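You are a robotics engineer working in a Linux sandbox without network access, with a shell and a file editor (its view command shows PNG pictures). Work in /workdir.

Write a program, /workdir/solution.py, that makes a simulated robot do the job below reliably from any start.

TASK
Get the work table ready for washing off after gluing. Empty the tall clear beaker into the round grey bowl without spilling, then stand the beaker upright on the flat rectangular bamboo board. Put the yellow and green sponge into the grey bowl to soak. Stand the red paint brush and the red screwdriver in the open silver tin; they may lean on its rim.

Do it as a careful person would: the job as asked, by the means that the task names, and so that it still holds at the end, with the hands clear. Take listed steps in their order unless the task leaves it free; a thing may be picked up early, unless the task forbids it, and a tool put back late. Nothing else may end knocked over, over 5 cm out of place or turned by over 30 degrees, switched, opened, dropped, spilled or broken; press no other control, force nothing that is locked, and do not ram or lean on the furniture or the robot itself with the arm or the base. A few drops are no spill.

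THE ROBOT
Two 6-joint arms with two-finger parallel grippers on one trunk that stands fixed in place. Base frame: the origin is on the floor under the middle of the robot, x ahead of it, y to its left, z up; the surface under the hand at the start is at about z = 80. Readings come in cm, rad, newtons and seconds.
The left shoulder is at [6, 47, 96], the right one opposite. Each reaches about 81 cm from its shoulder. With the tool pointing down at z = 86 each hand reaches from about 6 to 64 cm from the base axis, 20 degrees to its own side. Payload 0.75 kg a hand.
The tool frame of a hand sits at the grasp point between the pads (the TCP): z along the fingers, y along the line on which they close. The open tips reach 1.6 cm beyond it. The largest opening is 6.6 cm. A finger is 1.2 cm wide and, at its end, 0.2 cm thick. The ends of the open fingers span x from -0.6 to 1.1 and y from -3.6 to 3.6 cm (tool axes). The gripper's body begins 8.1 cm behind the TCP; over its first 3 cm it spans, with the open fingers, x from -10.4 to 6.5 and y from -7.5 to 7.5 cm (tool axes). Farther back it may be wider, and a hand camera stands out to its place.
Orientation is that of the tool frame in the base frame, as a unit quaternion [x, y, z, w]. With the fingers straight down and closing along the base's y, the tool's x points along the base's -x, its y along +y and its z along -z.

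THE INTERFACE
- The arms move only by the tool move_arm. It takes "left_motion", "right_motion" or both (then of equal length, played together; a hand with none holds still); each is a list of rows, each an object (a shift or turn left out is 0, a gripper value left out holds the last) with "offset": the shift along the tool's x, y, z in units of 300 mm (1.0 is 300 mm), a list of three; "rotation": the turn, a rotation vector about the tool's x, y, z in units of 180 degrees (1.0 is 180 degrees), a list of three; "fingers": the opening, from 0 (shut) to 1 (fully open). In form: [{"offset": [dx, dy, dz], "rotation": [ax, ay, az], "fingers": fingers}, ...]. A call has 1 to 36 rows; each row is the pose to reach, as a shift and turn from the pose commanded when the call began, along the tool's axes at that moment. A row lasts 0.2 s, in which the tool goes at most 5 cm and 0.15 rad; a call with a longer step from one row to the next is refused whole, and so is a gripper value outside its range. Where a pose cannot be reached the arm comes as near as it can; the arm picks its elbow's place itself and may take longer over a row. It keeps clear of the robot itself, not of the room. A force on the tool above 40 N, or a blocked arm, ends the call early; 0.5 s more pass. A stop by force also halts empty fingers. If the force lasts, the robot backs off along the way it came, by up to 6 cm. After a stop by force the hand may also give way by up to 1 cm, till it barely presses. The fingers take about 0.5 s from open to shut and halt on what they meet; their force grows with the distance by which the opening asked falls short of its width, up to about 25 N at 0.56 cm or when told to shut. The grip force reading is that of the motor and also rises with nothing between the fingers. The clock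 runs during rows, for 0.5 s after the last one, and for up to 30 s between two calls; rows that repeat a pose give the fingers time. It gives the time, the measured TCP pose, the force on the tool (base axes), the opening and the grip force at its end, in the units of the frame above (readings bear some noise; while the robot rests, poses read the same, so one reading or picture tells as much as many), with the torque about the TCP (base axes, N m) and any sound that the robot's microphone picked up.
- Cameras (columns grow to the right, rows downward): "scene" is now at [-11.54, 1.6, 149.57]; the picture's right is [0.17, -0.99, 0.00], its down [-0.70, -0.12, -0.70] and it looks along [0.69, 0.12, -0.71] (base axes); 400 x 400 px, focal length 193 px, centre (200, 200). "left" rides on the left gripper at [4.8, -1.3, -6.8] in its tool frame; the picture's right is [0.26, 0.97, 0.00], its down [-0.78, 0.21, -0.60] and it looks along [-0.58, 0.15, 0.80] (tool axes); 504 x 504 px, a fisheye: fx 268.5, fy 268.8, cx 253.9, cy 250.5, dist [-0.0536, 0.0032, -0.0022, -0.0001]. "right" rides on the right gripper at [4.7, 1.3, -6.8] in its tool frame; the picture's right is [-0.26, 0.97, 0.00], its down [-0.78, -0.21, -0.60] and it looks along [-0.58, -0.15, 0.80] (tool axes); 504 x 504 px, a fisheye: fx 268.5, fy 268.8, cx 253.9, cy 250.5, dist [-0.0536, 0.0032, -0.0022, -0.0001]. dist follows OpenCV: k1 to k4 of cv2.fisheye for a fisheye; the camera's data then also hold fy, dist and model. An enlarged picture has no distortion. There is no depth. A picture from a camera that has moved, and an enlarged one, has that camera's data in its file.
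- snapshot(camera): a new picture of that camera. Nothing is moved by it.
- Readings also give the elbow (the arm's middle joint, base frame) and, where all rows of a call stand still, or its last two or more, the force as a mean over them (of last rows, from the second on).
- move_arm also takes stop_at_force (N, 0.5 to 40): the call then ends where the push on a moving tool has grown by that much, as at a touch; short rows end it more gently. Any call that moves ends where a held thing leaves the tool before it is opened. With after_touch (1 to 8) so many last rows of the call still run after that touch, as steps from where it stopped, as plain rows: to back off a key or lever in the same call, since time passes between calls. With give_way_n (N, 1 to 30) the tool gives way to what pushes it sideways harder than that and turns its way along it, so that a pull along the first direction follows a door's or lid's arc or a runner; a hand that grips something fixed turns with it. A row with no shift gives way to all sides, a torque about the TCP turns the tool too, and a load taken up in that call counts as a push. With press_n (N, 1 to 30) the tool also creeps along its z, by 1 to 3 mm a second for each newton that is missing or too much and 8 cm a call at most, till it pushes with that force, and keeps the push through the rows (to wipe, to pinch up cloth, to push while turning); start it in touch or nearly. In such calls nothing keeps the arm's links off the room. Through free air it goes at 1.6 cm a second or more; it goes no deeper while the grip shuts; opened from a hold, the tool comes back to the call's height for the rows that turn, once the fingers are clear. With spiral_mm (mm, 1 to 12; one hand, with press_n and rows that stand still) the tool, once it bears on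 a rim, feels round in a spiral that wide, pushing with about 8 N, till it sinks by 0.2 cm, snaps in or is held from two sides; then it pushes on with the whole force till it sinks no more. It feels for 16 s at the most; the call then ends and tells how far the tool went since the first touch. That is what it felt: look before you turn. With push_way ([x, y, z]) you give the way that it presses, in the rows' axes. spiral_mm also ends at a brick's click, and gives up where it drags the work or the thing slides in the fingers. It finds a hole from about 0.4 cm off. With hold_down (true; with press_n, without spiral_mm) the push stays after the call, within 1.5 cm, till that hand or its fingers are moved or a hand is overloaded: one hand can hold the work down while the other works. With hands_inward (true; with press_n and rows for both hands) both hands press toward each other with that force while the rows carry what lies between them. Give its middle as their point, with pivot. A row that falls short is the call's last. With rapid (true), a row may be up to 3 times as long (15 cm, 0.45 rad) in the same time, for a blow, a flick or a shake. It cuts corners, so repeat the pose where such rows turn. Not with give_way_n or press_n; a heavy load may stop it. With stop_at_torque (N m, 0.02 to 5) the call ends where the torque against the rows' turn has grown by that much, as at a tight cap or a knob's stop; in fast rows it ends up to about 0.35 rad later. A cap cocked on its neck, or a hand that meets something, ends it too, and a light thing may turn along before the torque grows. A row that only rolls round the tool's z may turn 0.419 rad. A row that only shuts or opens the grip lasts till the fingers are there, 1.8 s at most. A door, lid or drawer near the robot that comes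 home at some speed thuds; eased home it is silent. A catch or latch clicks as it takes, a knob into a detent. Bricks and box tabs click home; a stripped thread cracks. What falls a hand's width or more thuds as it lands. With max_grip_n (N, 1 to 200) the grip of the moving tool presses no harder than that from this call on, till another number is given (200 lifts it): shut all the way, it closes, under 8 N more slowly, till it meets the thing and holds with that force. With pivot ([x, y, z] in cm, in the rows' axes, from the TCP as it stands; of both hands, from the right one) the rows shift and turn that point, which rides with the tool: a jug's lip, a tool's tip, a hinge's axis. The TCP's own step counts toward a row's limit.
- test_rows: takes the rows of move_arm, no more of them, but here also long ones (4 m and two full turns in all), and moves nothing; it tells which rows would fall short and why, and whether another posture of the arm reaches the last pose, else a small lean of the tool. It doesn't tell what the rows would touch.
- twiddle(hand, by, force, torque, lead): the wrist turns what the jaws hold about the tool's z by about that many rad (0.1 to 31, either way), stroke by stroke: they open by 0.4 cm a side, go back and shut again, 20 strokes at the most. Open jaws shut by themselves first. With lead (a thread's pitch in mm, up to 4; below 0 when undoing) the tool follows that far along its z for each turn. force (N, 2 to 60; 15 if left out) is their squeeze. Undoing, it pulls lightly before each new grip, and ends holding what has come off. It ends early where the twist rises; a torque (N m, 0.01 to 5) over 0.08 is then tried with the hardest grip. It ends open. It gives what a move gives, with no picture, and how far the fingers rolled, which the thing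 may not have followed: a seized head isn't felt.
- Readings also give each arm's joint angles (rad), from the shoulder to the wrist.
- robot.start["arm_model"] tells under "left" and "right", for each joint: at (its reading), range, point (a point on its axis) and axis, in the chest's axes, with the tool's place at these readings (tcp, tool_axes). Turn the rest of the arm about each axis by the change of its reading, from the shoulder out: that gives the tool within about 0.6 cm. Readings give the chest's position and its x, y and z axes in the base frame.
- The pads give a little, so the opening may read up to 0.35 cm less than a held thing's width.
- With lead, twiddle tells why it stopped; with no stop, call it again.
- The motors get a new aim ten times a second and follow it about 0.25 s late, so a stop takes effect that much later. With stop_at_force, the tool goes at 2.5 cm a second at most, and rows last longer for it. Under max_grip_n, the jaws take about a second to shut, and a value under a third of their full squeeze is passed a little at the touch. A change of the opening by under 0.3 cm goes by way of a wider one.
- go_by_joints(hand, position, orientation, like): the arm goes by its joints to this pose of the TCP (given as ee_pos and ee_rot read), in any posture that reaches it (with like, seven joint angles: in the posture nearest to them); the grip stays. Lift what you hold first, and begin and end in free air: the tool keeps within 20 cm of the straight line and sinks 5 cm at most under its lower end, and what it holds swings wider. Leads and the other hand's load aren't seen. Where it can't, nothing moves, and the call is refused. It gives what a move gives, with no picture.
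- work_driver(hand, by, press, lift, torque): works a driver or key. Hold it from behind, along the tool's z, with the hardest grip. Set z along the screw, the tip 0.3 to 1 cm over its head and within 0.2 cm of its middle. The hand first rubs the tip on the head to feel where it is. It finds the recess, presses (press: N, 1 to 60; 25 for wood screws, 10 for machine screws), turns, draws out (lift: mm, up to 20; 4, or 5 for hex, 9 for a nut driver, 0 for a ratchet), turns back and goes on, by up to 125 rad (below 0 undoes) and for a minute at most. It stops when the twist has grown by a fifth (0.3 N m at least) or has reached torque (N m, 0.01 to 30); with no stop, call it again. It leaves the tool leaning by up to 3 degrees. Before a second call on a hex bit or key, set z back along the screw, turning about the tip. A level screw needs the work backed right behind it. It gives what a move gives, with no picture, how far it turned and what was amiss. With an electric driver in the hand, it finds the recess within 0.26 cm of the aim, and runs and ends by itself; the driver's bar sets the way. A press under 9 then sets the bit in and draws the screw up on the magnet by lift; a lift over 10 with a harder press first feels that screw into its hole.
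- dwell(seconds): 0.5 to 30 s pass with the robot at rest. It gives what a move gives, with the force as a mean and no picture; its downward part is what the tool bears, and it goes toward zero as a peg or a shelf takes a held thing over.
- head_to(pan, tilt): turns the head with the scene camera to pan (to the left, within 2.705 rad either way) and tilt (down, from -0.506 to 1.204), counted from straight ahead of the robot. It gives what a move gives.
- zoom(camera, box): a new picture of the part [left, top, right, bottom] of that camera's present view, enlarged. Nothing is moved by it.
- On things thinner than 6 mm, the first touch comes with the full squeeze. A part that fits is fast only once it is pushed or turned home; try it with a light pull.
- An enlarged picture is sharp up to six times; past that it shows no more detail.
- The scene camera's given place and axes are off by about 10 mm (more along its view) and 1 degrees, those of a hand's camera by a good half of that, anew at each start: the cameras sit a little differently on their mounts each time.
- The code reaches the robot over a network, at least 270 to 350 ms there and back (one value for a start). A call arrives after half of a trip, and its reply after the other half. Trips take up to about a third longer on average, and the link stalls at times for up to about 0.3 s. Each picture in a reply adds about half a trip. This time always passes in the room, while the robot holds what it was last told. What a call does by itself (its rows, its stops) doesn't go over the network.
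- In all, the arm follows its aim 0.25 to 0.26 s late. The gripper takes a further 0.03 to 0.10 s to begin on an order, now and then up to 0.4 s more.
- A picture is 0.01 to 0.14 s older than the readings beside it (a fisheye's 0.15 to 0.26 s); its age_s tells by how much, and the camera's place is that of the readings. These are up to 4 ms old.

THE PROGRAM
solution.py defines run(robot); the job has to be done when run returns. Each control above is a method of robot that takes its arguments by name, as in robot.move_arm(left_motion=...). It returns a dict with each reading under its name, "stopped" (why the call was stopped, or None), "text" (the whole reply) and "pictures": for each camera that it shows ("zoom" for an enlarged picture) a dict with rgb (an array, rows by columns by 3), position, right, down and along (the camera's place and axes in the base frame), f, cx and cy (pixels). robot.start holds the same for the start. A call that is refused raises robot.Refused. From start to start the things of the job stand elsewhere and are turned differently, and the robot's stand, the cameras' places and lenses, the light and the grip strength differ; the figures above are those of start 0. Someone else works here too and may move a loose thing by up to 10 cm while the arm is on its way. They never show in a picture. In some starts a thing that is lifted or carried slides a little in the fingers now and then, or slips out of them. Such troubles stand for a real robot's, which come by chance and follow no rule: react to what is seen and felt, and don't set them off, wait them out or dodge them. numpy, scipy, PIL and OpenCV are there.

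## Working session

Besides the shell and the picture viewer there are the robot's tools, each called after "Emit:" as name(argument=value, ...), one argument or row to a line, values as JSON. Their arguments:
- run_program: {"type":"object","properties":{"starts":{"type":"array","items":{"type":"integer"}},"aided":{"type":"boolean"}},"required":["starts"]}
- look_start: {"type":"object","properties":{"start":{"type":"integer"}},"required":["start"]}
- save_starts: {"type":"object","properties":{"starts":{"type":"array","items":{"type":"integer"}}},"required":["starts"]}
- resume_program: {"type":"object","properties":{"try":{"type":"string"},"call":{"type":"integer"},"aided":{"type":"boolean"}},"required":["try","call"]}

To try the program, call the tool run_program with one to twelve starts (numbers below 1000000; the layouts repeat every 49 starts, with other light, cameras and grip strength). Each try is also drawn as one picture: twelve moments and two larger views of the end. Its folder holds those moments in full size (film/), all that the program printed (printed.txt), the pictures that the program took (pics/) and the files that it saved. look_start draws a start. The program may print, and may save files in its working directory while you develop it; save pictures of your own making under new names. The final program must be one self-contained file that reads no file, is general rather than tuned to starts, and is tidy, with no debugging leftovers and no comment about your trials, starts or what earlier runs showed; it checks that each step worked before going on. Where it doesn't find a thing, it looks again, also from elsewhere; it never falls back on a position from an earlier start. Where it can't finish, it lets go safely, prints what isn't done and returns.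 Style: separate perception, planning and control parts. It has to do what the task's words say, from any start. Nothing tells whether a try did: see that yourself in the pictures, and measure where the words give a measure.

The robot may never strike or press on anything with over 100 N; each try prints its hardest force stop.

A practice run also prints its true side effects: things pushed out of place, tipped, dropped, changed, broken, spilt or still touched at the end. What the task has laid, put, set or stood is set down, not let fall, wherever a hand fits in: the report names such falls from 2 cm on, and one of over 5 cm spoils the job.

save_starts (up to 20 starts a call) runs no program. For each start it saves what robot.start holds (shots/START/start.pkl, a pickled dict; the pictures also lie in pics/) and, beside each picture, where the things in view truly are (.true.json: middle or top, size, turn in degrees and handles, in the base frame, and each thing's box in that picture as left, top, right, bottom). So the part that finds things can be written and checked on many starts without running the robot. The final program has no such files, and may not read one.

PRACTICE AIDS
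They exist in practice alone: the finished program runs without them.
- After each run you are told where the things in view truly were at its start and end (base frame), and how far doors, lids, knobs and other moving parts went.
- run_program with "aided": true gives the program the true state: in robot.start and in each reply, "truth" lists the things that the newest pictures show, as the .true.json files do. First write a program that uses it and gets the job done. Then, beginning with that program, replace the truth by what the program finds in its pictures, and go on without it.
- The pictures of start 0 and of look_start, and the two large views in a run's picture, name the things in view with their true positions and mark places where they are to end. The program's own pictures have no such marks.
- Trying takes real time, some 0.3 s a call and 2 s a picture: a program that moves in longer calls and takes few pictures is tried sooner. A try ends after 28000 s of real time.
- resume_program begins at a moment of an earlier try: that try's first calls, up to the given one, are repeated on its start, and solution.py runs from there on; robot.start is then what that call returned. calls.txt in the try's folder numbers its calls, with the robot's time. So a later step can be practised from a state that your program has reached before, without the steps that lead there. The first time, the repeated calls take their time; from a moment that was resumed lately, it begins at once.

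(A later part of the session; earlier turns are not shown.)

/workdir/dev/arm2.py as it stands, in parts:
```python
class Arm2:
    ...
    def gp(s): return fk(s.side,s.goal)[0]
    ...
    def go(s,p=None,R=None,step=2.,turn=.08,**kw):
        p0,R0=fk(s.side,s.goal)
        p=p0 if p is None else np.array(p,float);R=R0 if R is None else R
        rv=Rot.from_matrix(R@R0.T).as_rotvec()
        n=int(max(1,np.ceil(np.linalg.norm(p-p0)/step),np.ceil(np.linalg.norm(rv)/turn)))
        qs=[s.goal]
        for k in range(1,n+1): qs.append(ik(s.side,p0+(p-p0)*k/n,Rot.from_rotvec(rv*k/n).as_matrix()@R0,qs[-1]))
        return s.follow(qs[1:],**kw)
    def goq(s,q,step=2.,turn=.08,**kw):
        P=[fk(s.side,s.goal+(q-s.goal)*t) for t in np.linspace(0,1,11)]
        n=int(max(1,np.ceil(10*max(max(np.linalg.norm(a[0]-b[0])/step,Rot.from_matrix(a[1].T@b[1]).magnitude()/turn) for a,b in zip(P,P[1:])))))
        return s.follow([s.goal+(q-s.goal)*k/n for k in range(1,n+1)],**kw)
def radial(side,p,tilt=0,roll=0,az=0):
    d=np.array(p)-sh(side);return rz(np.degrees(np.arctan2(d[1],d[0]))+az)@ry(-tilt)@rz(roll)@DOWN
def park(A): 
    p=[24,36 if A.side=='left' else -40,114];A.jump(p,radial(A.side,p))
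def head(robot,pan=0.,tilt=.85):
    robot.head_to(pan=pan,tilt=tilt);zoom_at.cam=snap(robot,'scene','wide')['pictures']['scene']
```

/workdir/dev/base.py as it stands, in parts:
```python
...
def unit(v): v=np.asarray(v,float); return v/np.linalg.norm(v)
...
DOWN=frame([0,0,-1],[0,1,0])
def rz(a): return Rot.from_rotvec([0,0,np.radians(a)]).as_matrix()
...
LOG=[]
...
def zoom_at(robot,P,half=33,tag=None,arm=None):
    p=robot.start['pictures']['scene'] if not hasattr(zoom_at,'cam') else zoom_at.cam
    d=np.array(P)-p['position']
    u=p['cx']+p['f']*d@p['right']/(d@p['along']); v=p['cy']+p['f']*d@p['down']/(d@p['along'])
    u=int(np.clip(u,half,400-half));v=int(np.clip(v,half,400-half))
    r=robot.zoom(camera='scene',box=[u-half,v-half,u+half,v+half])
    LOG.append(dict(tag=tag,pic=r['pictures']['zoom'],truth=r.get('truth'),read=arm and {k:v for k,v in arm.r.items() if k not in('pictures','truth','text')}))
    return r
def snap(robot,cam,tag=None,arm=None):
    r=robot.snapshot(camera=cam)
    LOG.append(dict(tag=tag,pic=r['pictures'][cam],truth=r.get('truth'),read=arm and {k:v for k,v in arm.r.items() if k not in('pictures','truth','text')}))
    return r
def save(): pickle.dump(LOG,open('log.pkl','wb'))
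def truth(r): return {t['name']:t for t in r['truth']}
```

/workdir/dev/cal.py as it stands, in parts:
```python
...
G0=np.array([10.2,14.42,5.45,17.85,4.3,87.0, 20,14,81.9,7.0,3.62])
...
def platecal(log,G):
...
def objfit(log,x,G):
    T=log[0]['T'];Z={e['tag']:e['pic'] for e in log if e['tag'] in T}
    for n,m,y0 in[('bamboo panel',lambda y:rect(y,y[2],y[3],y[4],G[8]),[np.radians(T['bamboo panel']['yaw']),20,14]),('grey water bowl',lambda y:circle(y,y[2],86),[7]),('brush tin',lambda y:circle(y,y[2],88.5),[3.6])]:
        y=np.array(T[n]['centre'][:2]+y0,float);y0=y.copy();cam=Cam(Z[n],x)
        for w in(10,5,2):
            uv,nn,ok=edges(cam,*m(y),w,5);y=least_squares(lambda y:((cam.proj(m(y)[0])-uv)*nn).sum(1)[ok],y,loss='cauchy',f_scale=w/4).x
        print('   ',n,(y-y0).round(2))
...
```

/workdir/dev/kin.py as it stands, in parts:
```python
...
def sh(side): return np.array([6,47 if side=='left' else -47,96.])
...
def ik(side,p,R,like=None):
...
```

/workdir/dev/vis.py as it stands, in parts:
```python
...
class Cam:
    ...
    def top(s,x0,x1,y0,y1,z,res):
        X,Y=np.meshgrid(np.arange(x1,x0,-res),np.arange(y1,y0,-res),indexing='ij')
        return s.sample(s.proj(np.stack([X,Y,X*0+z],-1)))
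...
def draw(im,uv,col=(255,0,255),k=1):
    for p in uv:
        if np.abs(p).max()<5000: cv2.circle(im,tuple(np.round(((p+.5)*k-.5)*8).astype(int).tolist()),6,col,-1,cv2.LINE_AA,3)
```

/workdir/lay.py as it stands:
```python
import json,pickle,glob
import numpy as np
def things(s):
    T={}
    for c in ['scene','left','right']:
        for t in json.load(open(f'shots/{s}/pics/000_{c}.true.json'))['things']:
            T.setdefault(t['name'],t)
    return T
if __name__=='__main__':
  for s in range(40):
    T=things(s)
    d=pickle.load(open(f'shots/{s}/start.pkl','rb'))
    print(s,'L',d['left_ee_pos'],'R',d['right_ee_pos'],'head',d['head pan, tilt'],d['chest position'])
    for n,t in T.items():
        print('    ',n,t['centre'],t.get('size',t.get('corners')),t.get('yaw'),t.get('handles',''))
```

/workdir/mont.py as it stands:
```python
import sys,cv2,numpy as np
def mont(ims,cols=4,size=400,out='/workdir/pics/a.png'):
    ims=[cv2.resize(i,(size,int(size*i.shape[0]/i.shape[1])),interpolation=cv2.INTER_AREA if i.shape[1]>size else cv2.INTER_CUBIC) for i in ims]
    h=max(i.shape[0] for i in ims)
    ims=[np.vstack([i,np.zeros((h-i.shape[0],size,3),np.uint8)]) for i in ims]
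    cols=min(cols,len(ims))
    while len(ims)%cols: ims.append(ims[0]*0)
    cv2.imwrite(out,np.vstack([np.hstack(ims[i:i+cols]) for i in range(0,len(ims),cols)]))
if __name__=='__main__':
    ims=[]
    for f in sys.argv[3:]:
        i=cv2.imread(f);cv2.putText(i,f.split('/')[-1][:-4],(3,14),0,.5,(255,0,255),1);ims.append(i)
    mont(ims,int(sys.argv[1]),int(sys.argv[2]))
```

View /workdir/pics/a.png

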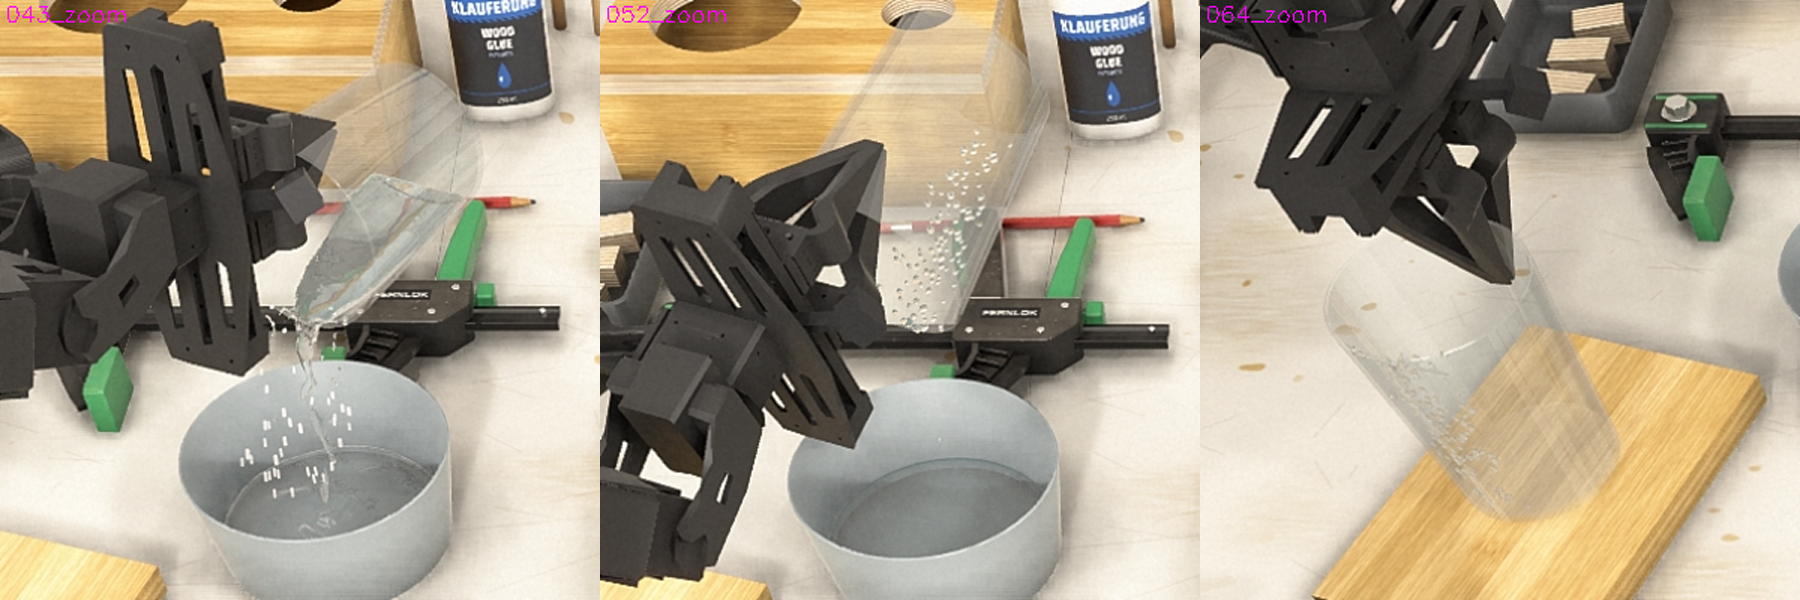

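View /workdir/runs/008_start53/film.png

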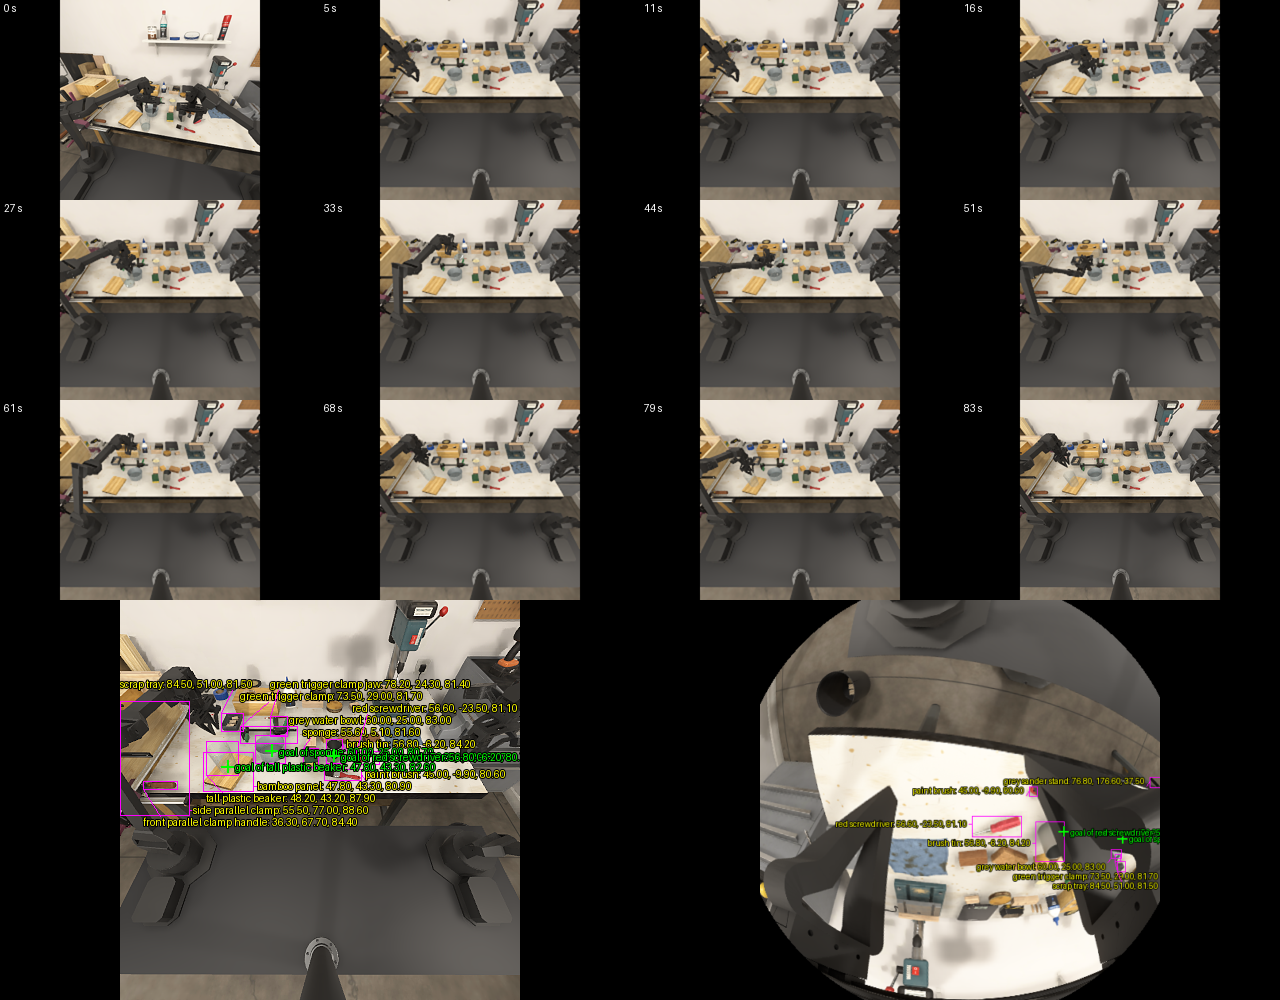

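```bash
cd /workdir; python3 - <<'E'
from lay import *
def need(p,yaw,side,z):
    d=np.array(p[:2])-[6,47*side];r=np.linalg.norm(d)
    u=np.array([np.cos(yaw),np.sin(yaw),0]);v=np.array([-u[1],u[0],0]);best=None
    for b in sorted(range(-40,41,2),key=abs):
        for a in sorted(range(-40,41,4),key=abs):
            A,B=np.radians([a,b]);zt=np.sin(A)*u+np.cos(A)*(np.sin(B)*v-np.cos(B)*np.array([0,0,1]))
            if np.linalg.norm(np.array([*d,z-96])-20*zt)<59.3: return (round(r),a,b)
    return (round(r),None,None)
for s in range(49):
    T=things(s);sp=T['sponge'];C=np.array(sp['corners'])[:,:2];e=max([C[1]-C[0],C[2]-C[1]],key=np.linalg.norm)
    a=need(sp['centre'],np.arctan2(e[1],e[0]),1,84);b=T['paint brush'];y=np.radians(b['yaw'])
    br=need(b['handles'][0],y,-1,83);bl=need(b['handles'][0],y,1,83);t=T['brush tin']['centre']
    if a[1:]!=(0,0) or br[1:]!=(0,0): print(s,'sponge',a,'brushR',br,'L',bl,'tin R/L',round(np.hypot(t[0]-6,t[1]+47)),round(np.hypot(t[0]-6,t[1]-47)))
E
cat > dev/e5.py <<'E'
def run(robot):
    T=truth(robot.start);LOG.append(dict(tag='truth',T=T))
    L=Arm2(robot,'left');R=Arm2(robot,'right');L.quiet=R.quiet=True
    park(L);park(R)
    head(robot,0,1.0);f=zoom_at.cam['f']
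    for y in(40,-40): zoom_at(robot,[-1,y,83],int(f*.36),'base')
    for y in(45,15,-15,-45): zoom_at(robot,[46,y,80],int(f*.24),'mosaic')
    for n in ['tall plastic beaker','grey water bowl','bamboo panel','sponge','paint brush','brush tin','red screwdriver']:
        zoom_at(robot,T[n]['centre'],33,n)
    for A in(L,R):
        for fi in(0,.5,1):
            A.go(fingers=fi);snap(robot,A.side,'fingers',A)
    def show(A,n,tag,hand=False):
        r=snap(robot,A.side,tag,A) if hand else zoom_at(robot,A.p+[0,0,-2],33,tag,A);t=truth(r).get(n)
        if t: print(tag,t['centre'],t.get('tilt'),t.get('foot_top_z',t.get('top_z')),'tool',(A.R.T@(np.array(t['centre'])-A.p)).round(1),'z',A.p[2],round(A.gp[2],1),'w',A.w,A.r[A.side+'_grasp_force'],A.F[2])
    def near(A,p,Rr):
        q=ik(A.side,p,Rr,np.array([0,0,0,0,0,0]));q2=ik(A.side,p,Rr)
        if abs(q[3])>1.57: q=q2
        if abs(q[3])>1.57: q=q*[1,1,1,1,-1,1]-np.array([0,0,0,np.sign(q[3]),0,np.sign(q[5])])*np.pi
        return q
    sp=T['sponge'];C=np.array(sp['corners'])[:,:2];e=max([C[1]-C[0],C[2]-C[1]],key=np.linalg.norm);c=np.array(sp['centre'])
    if e@(c-sh('left'))[:2]<0:e=-e
    R0=rz(np.degrees(np.arctan2(e[1],e[0])))@DOWN
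    # soft pinch from above
    g=np.array([*c[:2],82.6]);L.goq(near(L,g+[0,0,18],R0));L.go(g+[0,0,4]);show(L,'sponge','over sponge',True);L.go(fingers=.6)
    L.go(g,step=.4);show(L,'sponge','pressed',True);L.go(fingers=0);L.go();show(L,'sponge','pinched',True);L.go(g+[0,0,3],step=.5);show(L,'sponge','lifted');L.go(g+[0,0,1.5],step=.5);L.go(fingers=1);L.go(g+[0,0,4])
    c=np.array(truth(snap(robot,'left'))['sponge']['centre'])
    g=np.array([*c[:2],82.4])+.5*R0[:,1];L.go(g+[0,0,3]);L.go(g,step=.4);show(L,'sponge','down',True);L.go(fingers=0,max_grip_n=10);L.go();show(L,'sponge','10N',True);L.go(fingers=0,max_grip_n=200);L.go();show(L,'sponge','shut',True)
    L.go(g+[0,0,12],step=1);show(L,'sponge','up')
    w=np.array(T['grey water bowl']['centre']);R1=radial('left',w);L.goq(near(L,w+[0,0,12],R1));L.go(w+[0,0,0],step=.7);show(L,'sponge','in');L.go(fingers=1);L.go();show(L,'sponge','open',True);L.go(w+[0,0,12]);show(L,'sponge','out');park(L)
    t=np.array(T['brush tin']['centre'])
    for n,back,half,lean,foot in(('paint brush',5.0,8.25,15,.3),('red screwdriver',4.9,6.75,10,-1.8)):
        a=np.radians(T[n]['yaw']);u=np.array([np.cos(a),np.sin(a),0]);g=np.array(T[n]['centre'])-back*u;g[2]=81.5
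        R0=rz(T[n]['yaw']+180)@DOWN
        R.goq(near(R,g+[0,0,20],R0),fingers=.65);R.go(g+[0,0,4]);show(R,n,'over '+n,True);R.go(g,step=.4);show(R,n,'at');R.go(fingers=0);R.go();show(R,n,'shut',True)
        R.go(g+[0,0,18],step=1.5);show(R,n,'up',True)
        R1=radial('right',t,90-lean);d=unit((t-sh('right'))*[1,1,0]);tip=np.array([t[0],t[1],80.4])+foot*d;p=tip-(back+half)*R1[:,0]-.8*R1[:,2]
        R.goq(near(R,p+[0,0,10]-foot*d,R1));show(R,n,'above');R.go(p+[0,0,7],step=1);R.go(p+[0,0,1],step=.7);show(R,n,'low');R.go(p,step=.3);show(R,n,'in');R.go(fingers=.5);R.go();show(R,n,'open')
        R.go(R.gp-6*R1[:,2]);show(R,n,'out');R.go(R.gp+[0,0,10])
    park(R);zoom_at(robot,t,33,'end');zoom_at(robot,w,33,'end')
    save()
E
cat dev/base.py dev/kin.py dev/arm2.py dev/e5.py > solution.py
```

```text
2 sponge (63, 20, 0) brushR (56, 0, 0) L (67, 40, 0) tin R/L 60 83
4 sponge (65, -28, 0) brushR (50, 0, 0) L (72, -40, -24) tin R/L 65 74
8 sponge (54, 0, 0) brushR (60, -4, 0) L (66, 16, 18) tin R/L 68 72
9 sponge (60, 8, 0) brushR (49, 0, 0) L (70, 32, 26) tin R/L 54 79
11 sponge (64, -16, 0) brushR (49, 0, 0) L (71, 40, 0) tin R/L 58 78
12 sponge (50, 0, 0) brushR (62, -20, 0) L (60, 8, 0) tin R/L 63 80
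13 sponge (64, -20, 0) brushR (65, -24, 0) L (55, 0, 0) tin R/L 58 78
14 sponge (61, 4, 6) brushR (51, 0, 0) L (82, None, None) tin R/L 65 72
15 sponge (56, 0, 0) brushR (62, -24, 0) L (63, -16, 0) tin R/L 64 75
23 sponge (60, 8, 0) brushR (43, 0, 0) L (78, None, None) tin R/L 62 80
28 sponge (61, -8, 0) brushR (50, 0, 0) L (57, 0, 0) tin R/L 57 75
31 sponge (61, 0, 8) brushR (52, 0, 0) L (64, 0, -16) tin R/L 65 75
33 sponge (47, 0, 0) brushR (61, -8, 0) L (61, -20, 0) tin R/L 63 72
34 sponge (71, -40, -14) brushR (42, 0, 0) L (73, 24, -38) tin R/L 54 94
35 sponge (59, -4, 0) brushR (54, 0, 0) L (53, 0, 0) tin R/L 55 75
37 sponge (54, 0, 0) brushR (62, 20, 0) L (55, 0, 0) tin R/L 59 75
38 sponge (68, -40, 0) brushR (55, 0, 0) L (61, 12, 0) tin R/L 55 79
39 sponge (65, -36, 0) brushR (49, 0, 0) L (82, None, None) tin R/L 60 64
40 sponge (59, -4, 0) brushR (41, 0, 0) L (78, None, None) tin R/L 55 78
44 sponge (63, -16, 0) brushR (51, 0, 0) L (75, None, None) tin R/L 58 85
46 sponge (67, -36, 0) brushR (48, 0, 0) L (79, None, None) tin R/L 54 72
```

Emit:
run_program(
  starts=[54,59],
  aided=true,
)

```text
start 54: the program crashed; ended at 77 s after 62 calls; force stops 0; side effects: water bowl is still touched; sponge is still touched; picture: runs/009_start54/film.png
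truly, at the start (base frame, cm): tall plastic beaker middle [36.6, 18.1, 86.0], turned 112.0 degrees; grey water bowl middle [55.0, 25.0, 83.0], turned -90.0 degrees; bamboo panel middle [39.7, 43.5, 80.9], turned -10.0 degrees; sponge middle [41.7, 6.1, 81.6]; paint brush middle [34.7, -18.9, 80.6], turned -79.0 degrees; brush tin middle [51.6, -10.5, 84.2], turned 14.0 degrees; red screwdriver middle [46.7, -27.0, 81.1], turned -139.0 degrees
truly, at the end (base frame, cm): tall plastic beaker middle [36.6, 18.1, 86.0], turned 112.0 degrees; grey water bowl middle [54.5, 23.7, 83.0], turned -88.0 degrees; bamboo panel middle [39.7, 43.5, 80.9], turned -10.0 degrees; sponge middle [53.3, 22.4, 82.0]; paint brush middle [34.7, -18.9, 80.6], turned -79.0 degrees; brush tin middle [51.6, -10.5, 84.2], turned 14.0 degrees; red screwdriver middle [46.7, -27.0, 81.1], turned -139.0 degrees; green trigger clamp jaw middle [73.2, 24.3, 81.4], slid to 12.0 (shut 0.0, open 15.0); green trigger clamp middle [68.5, 29.0, 81.7], turned -90.0 degrees; green trigger clamp release button middle [73.7, 18.1, 81.4], slid to -0.0 (shut 0.0, open 0.5); maple glue block middle [62.0, 5.0, 81.6], turned 0.0 degrees; green trigger clamp trigger middle [78.4, 20.1, 81.3], turned to -0.0 degrees (shut 0.0, open 22.0); pencil middle [85.0, 25.0, 80.4], turned -87.0 degrees; bamboo glue block middle [66.0, -2.5, 81.6], turned -62.0 degrees; glue dish middle [78.0, 5.0, 81.7], turned -90.0 degrees; scrap tray middle [79.5, 51.0, 81.5], turned 0.0 degrees
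truly, parts that move: front parallel clamp handle turns from -2880 (shut) to 2880 (open) degrees: 0 at the start, 0 to 0 on the way, 0 at the end; green trigger clamp jaw slides from 0 (shut) to 150 (open) mm: 120 at the start, 120 to 120 on the way, 120 at the end; green trigger clamp trigger turns from 0 (shut) to 22 (open) degrees: -0 at the start, -0 to -0 on the way, -0 at the end; green trigger clamp release button slides from 0 (shut) to 5 (open) mm: -0 at the start, -0 to -0 on the way, -0 at the end
over sponge [41.7, 6.1, 81.6] None 83.2 tool [-0.1  0.2  4.9] z 86.52 86.6 w 6.61 0.0 5.1
pressed [41.7, 6.0, 81.5] None 83.4 tool [0.1 0.3 2.1] z 83.59 82.6 w 4.0 0.1 14.4
pinched [41.8, 6.1, 81.5] None 83.5 tool [-0.   0.5  2. ] z 83.46 82.6 w 0.62 8.6 10.98
l 43.9 goal [41.7  6.1 85.6] err [-0.12 -0.4  -0.24] [  6.   3.   6.   3. -21.   3.] F [-2.  2.  2.] w 0.0 24.9 q [0.86 0.78 1.06 0.   1.29 0.7 ] stopped in row 6 (left hand): the held thing left the tool; the commanded pose is now the measured one ['stopped in row 6 (left hand): the held thing left the tool; the commanded pose is now the measured one']
lifted [41.8, 6.4, 81.6] None 83.2 tool [-0.1  0.8  3.8] z 85.36 85.3 w 0.0 24.9 2.0
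down [41.7, 5.8, 81.7] None 83.5 tool [ 0.6 -0.2  2.1] z 83.8 82.4 w 6.61 0.0 7.6
10N [41.7, 6.0, 81.6] None 83.5 tool [0.5 0.  2. ] z 83.6 82.4 w 1.79 6.1 8.14
shut [41.7, 5.8, 81.6] None 83.4 tool [ 0.5 -0.4  2. ] z 83.58 82.4 w 0.36 32.1 6.95
up [41.7, 6.4, 92.6] None 95.6 tool [0.4 0.1 3.3] z 95.9 94.4 w 0.34 31.9 -8.5
in [54.2, 24.6, 82.0] None 83.9 tool [ 1.1 -0.8  2.4] z 84.39 83.0 w 0.34 31.9 9.5
open [53.3, 22.5, 82.0] None 83.8 tool [ 1.1 -2.9  2.3] z 84.29 83.0 w 6.5 0.0 10.16
Traceback (most recent call last):
  File "solution.py", line 153, in run
    w=np.array(T['grey water bowl']['centre']);R1=radial('left',w);L.goq(near(L,w+[0,0,12],R1));L.go(w+[0,0,0],step=.7);show(L,'sponge','in');L.go(fingers=1);L.go();show(L,'sponge','open',True);L.go(w+[0,0,12]);show(L,'sponge','out');park(L)
                                                                                                                                                                                                  ~~~~^^^^^^^^^^^^
  File "solution.py", line 113, in go
    return s.follow(qs[1:],**kw)
           ~~~~~~~~^^^^^^^^^^^^^
  File "solution.py", line 101, in follow
    r=s.robot.move_arm(**{s.side+'_motion':rows},**kw);s.read(r);s.cp,s.cR=p,R
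Refused: row 1 steps farther than a row can; nothing moved

start 59: the program crashed; ended at 23 s after 29 calls; force stops 0; side effects: none; picture: runs/009_start59/film.png
truly, at the start (base frame, cm): tall plastic beaker middle [34.8, 15.6, 86.0], turned 34.0 degrees; grey water bowl middle [55.0, 20.0, 83.0], turned -90.0 degrees; bamboo panel middle [39.1, 38.2, 80.9], turned -4.0 degrees; sponge middle [41.5, 3.7, 81.6]; paint brush middle [35.9, -22.8, 80.6], turned -112.0 degrees; brush tin middle [50.5, -11.7, 84.2], turned -43.0 degrees; grey sander stand middle [71.8, 171.6, 37.5], turned -90.0 degrees; red screwdriver middle [49.0, -25.4, 81.1], turned -55.0 degrees; short walnut brace middle [65.0, -32.0, 81.5], turned -74.0 degrees; blue shop rag middle [70.1, -49.3, 80.1], its own corners [[58.3, -40.7, 80.1], [60.9, -60.0, 80.1], [80.4, -57.5, 80.2], [77.9, -38.3, 80.2]], 100% lying open
truly, at the end (base frame, cm): tall plastic beaker middle [34.8, 15.6, 86.0], turned 34.0 degrees; grey water bowl middle [55.0, 20.0, 83.0], turned -90.0 degrees; bamboo panel middle [39.1, 38.2, 80.9], turned -4.0 degrees; sponge middle [41.5, 3.7, 81.6]; paint brush middle [35.9, -22.8, 80.6], turned -112.0 degrees; brush tin middle [50.5, -11.7, 84.2], turned -43.0 degrees; grey sander stand middle [71.8, 171.6, 37.5], turned -90.0 degrees; red screwdriver middle [49.0, -25.4, 81.1], turned -55.0 degrees; long trigger clamp release button middle [26.3, 66.7, 108.1], slid to -0.0 (shut 0.0, open 0.5); long trigger clamp jaw middle [26.3, 72.9, 107.8], slid to 44.48 (shut 0.0, open 61.0); front parallel clamp handle middle [31.3, 62.7, 84.4], turned to 0.0 degrees (shut -2880.0, open 2880.0); front parallel clamp release button middle [26.0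, 67.4, 84.4], slid to -0.0 (shut 0.0, open 0.5); side parallel clamp release button middle [16.8, 71.5, 88.6], slid to -0.0 (shut 0.0, open 0.5); side parallel clamp jaw middle [22.0, 72.3, 88.6], slid to 62.63 (shut 0.0, open 66.0)
truly, parts that move: long trigger clamp trigger turns from 0 (shut) to 22 (open) degrees: -0 at the start, -0 to -0 on the way, -0 at the end; long trigger clamp jaw slides from 0 (shut) to 610 (open) mm: 444.8 at the start, 444.8 to 444.8 on the way, 444.8 at the end; front parallel clamp handle turns from -2880 (shut) to 2880 (open) degrees: 0 at the start, 0 to 0 on the way, 0 at the end; front parallel clamp release button slides from 0 (shut) to 5 (open) mm: -0 at the start, -0 to -0 on the way, -0 at the end; side parallel clamp release button slides from 0 (shut) to 5 (open) mm: -0 at the start, -0 to -0 on the way, -0 at the end; side parallel clamp jaw slides from 0 (shut) to 660 (open) mm: 626.3 at the start, 626.3 to 626.3 on the way, 626.3 at the end; long trigger clamp release button slides from 0 (shut) to 5 (open) mm: -0 at the start, -0 to -0 on the way, -0 at the end
Traceback (most recent call last):
  File "solution.py", line 148, in run
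    g=np.array([*c[:2],82.6]);L.goq(near(L,g+[0,0,18],R0));L.go(g+[0,0,4]);show(L,'sponge','over sponge',True);L.go(fingers=.6)
                                    ~~~~^^^^^^^^^^^^^^^^^
  File "solution.py", line 141, in near
    if abs(q[3])>1.57: q=q2
           ~^^^
TypeError: 'NoneType' object is not subscriptable
```

```bash
cd /workdir; ls runs/009_start54/pics/*.png | tail -n 10 | xargs python3 mont.py 5 360
```

```text
(no output)
```

View /workdir/pics/a.png

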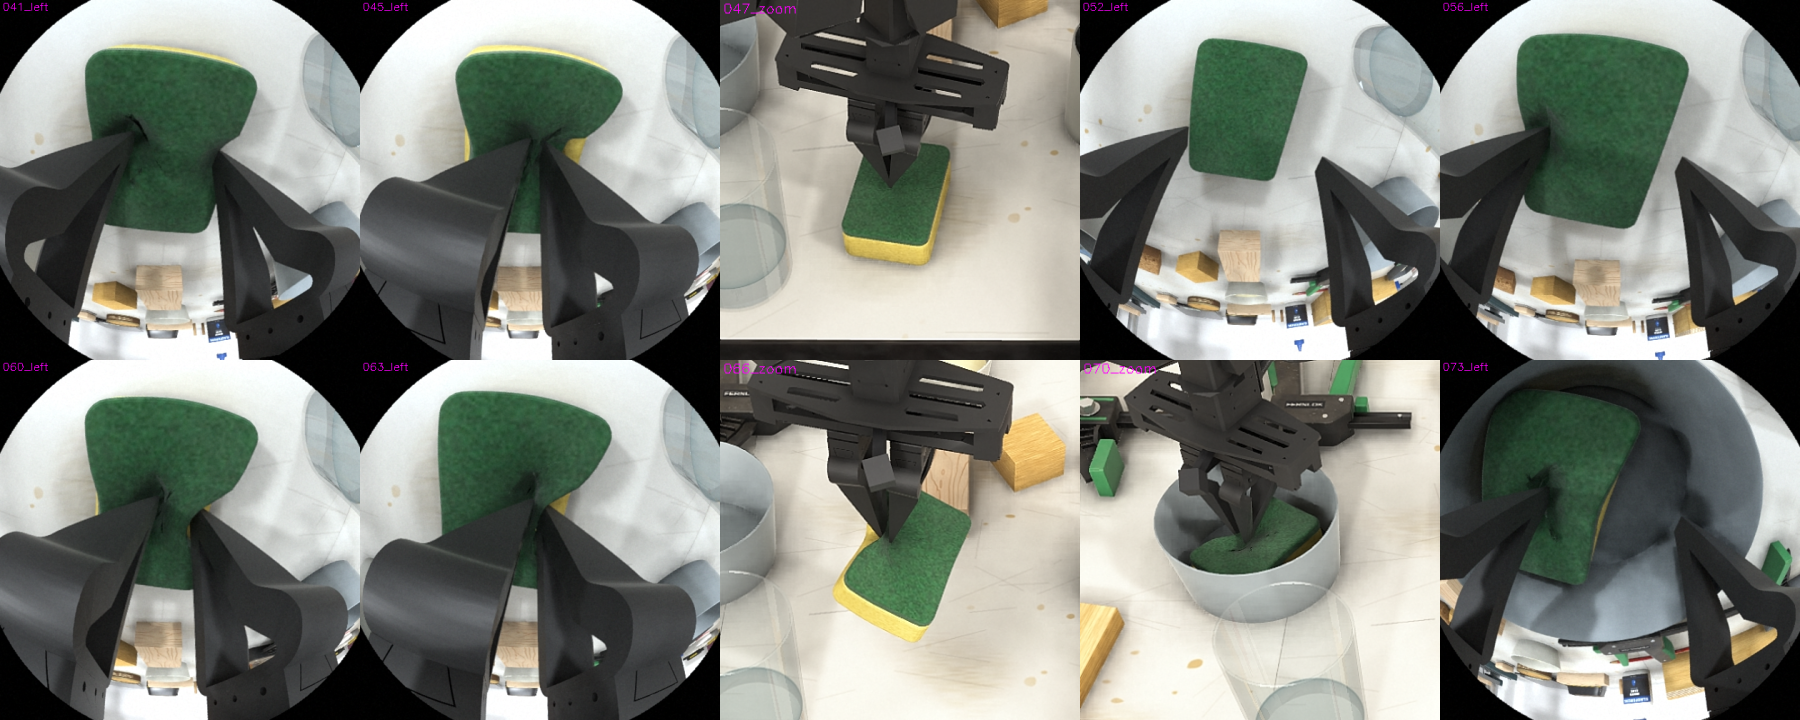

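```bash
cd /workdir; cat > dev/data.py <<'E'
import sys;sys.path[:0]=['/workdir','/workdir/dev']
import glob,json,cv2,numpy as np,os,pickle
from lay import things
N=['tall plastic beaker','grey water bowl','bamboo panel','sponge','paint brush','brush tin','red screwdriver']
def pic(f):
    p=json.load(open(f[:-4]+'.json'));p['rgb']=cv2.imread(f)[...,::-1].copy();p['file']=f;return p
def fake(d):
    if os.path.exists(d+'/log.pkl'): return pickle.load(open(d+'/log.pkl','rb'))
    Z=sorted(glob.glob(d+'/pics/*zoom.png'));s=int(d.split('start')[-1])%49
    return [dict(tag='truth',T=things(s)),dict(tag='wide',pic=pic(sorted(glob.glob(d+'/pics/*scene.png'))[1]))]+[dict(tag=t,pic=pic(f)) for t,f in zip(['base']*2+['mosaic']*4+N,Z)]
E
python3 - <<'E'
import sys;sys.path[:0]=['/workdir/dev']
from data import *
from cal import *
ims=[]
for d in ['runs/008_start50','runs/009_start59']:
    log=fake(d);x=platecal(log,G0);objfit(log,x,G0)
    for e,y in zip([e for e in log if e['tag']=='base'],(40,-40)):
        im=Cam(e['pic'],x).top(-25,22,y-18,y+18,83.3,.08)[...,::-1].copy();im=np.clip(im*(130/np.median(im)),0,255).astype(np.uint8)
        for X in range(-20,25,5):
            for Y in range(-60,60,5): draw(im,np.array([[(y+18-Y)/.08,(22-X)/.08]]))
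        ims.append(im)
mont(ims,4,450)
E
```

```text
[np.float64(0.021), np.float64(0.021)] [-0.42 -0.09  0.53] [ 0.91 -0.13 -0.28] 0.31
    [0.03, -0.31, -0.32, 0.32, 0.4, None]
    [0.08, -0.42, -0.33, 0.31, 0.5, None]
    bamboo panel [ 0.11  0.05  0.01  0.13 -0.01]
    grey water bowl [0.27 0.07 0.13]
    brush tin [ 0.05 -0.03 -0.11]
[np.float64(0.019), np.float64(0.021)] [-0.31 -1.16 -0.59] [-0.49  0.13 -0.09] 0.19
    [-0.08, -0.2, -0.29, 0.39, 1.04, None]
    [0.15, -0.19, -0.12, 0.08, 0.32, None]
    bamboo panel [-0.24 -0.15  0.   -0.1  -0.18]
    grey water bowl [-0.1   0.06  0.06]
    brush tin [-0.04  0.12 -0.1 ]
```

View /workdir/pics/a.png

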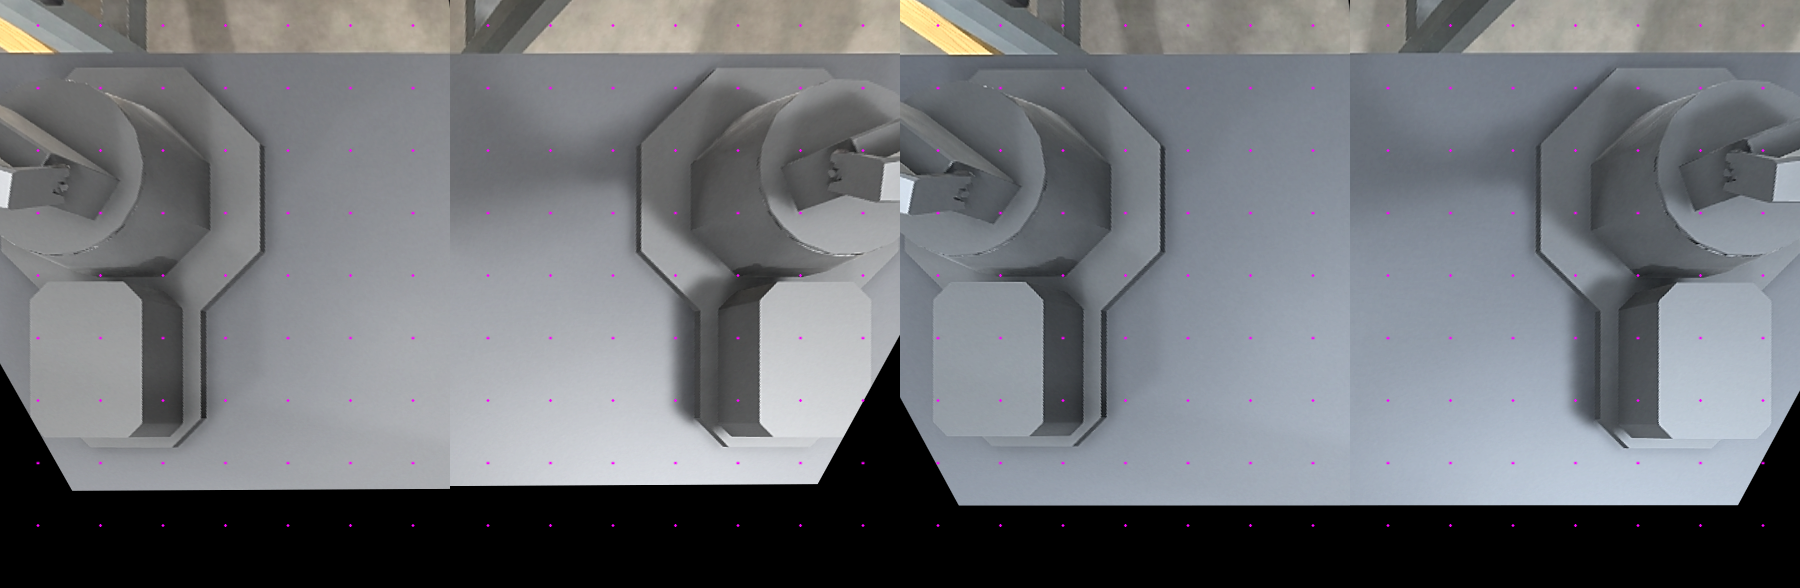

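```bash
cd /workdir; cat > dev/e6.py <<'E'
def run(robot):
    T=truth(robot.start);LOG.append(dict(tag='truth',T=T))
    L=Arm2(robot,'left');R=Arm2(robot,'right');L.quiet=R.quiet=True
    park(L);park(R)
    head(robot,0,1.0);f=zoom_at.cam['f'];T.update({t['name']:t for t in LOG[-1]['truth']})
    for y in(40,-40): zoom_at(robot,[2,y,83],int(f*.33),'base')
    for y in(45,15,-15,-45): zoom_at(robot,[49,y,80],int(f*.25),'mosaic')
    for n in ['tall plastic beaker','grey water bowl','bamboo panel','sponge','paint brush','brush tin','red screwdriver']:
        zoom_at(robot,T[n]['centre'],33,n)
    for A in(L,R):
        for fi in(.5,1):
            A.go(fingers=fi);A.go();snap(robot,A.side,'fingers',A)
    zoom_at(robot,[0,0,80],33,'none')
    save()
E
cat dev/base.py dev/kin.py dev/arm2.py dev/e6.py > solution.py
```

```text
(no output)
```

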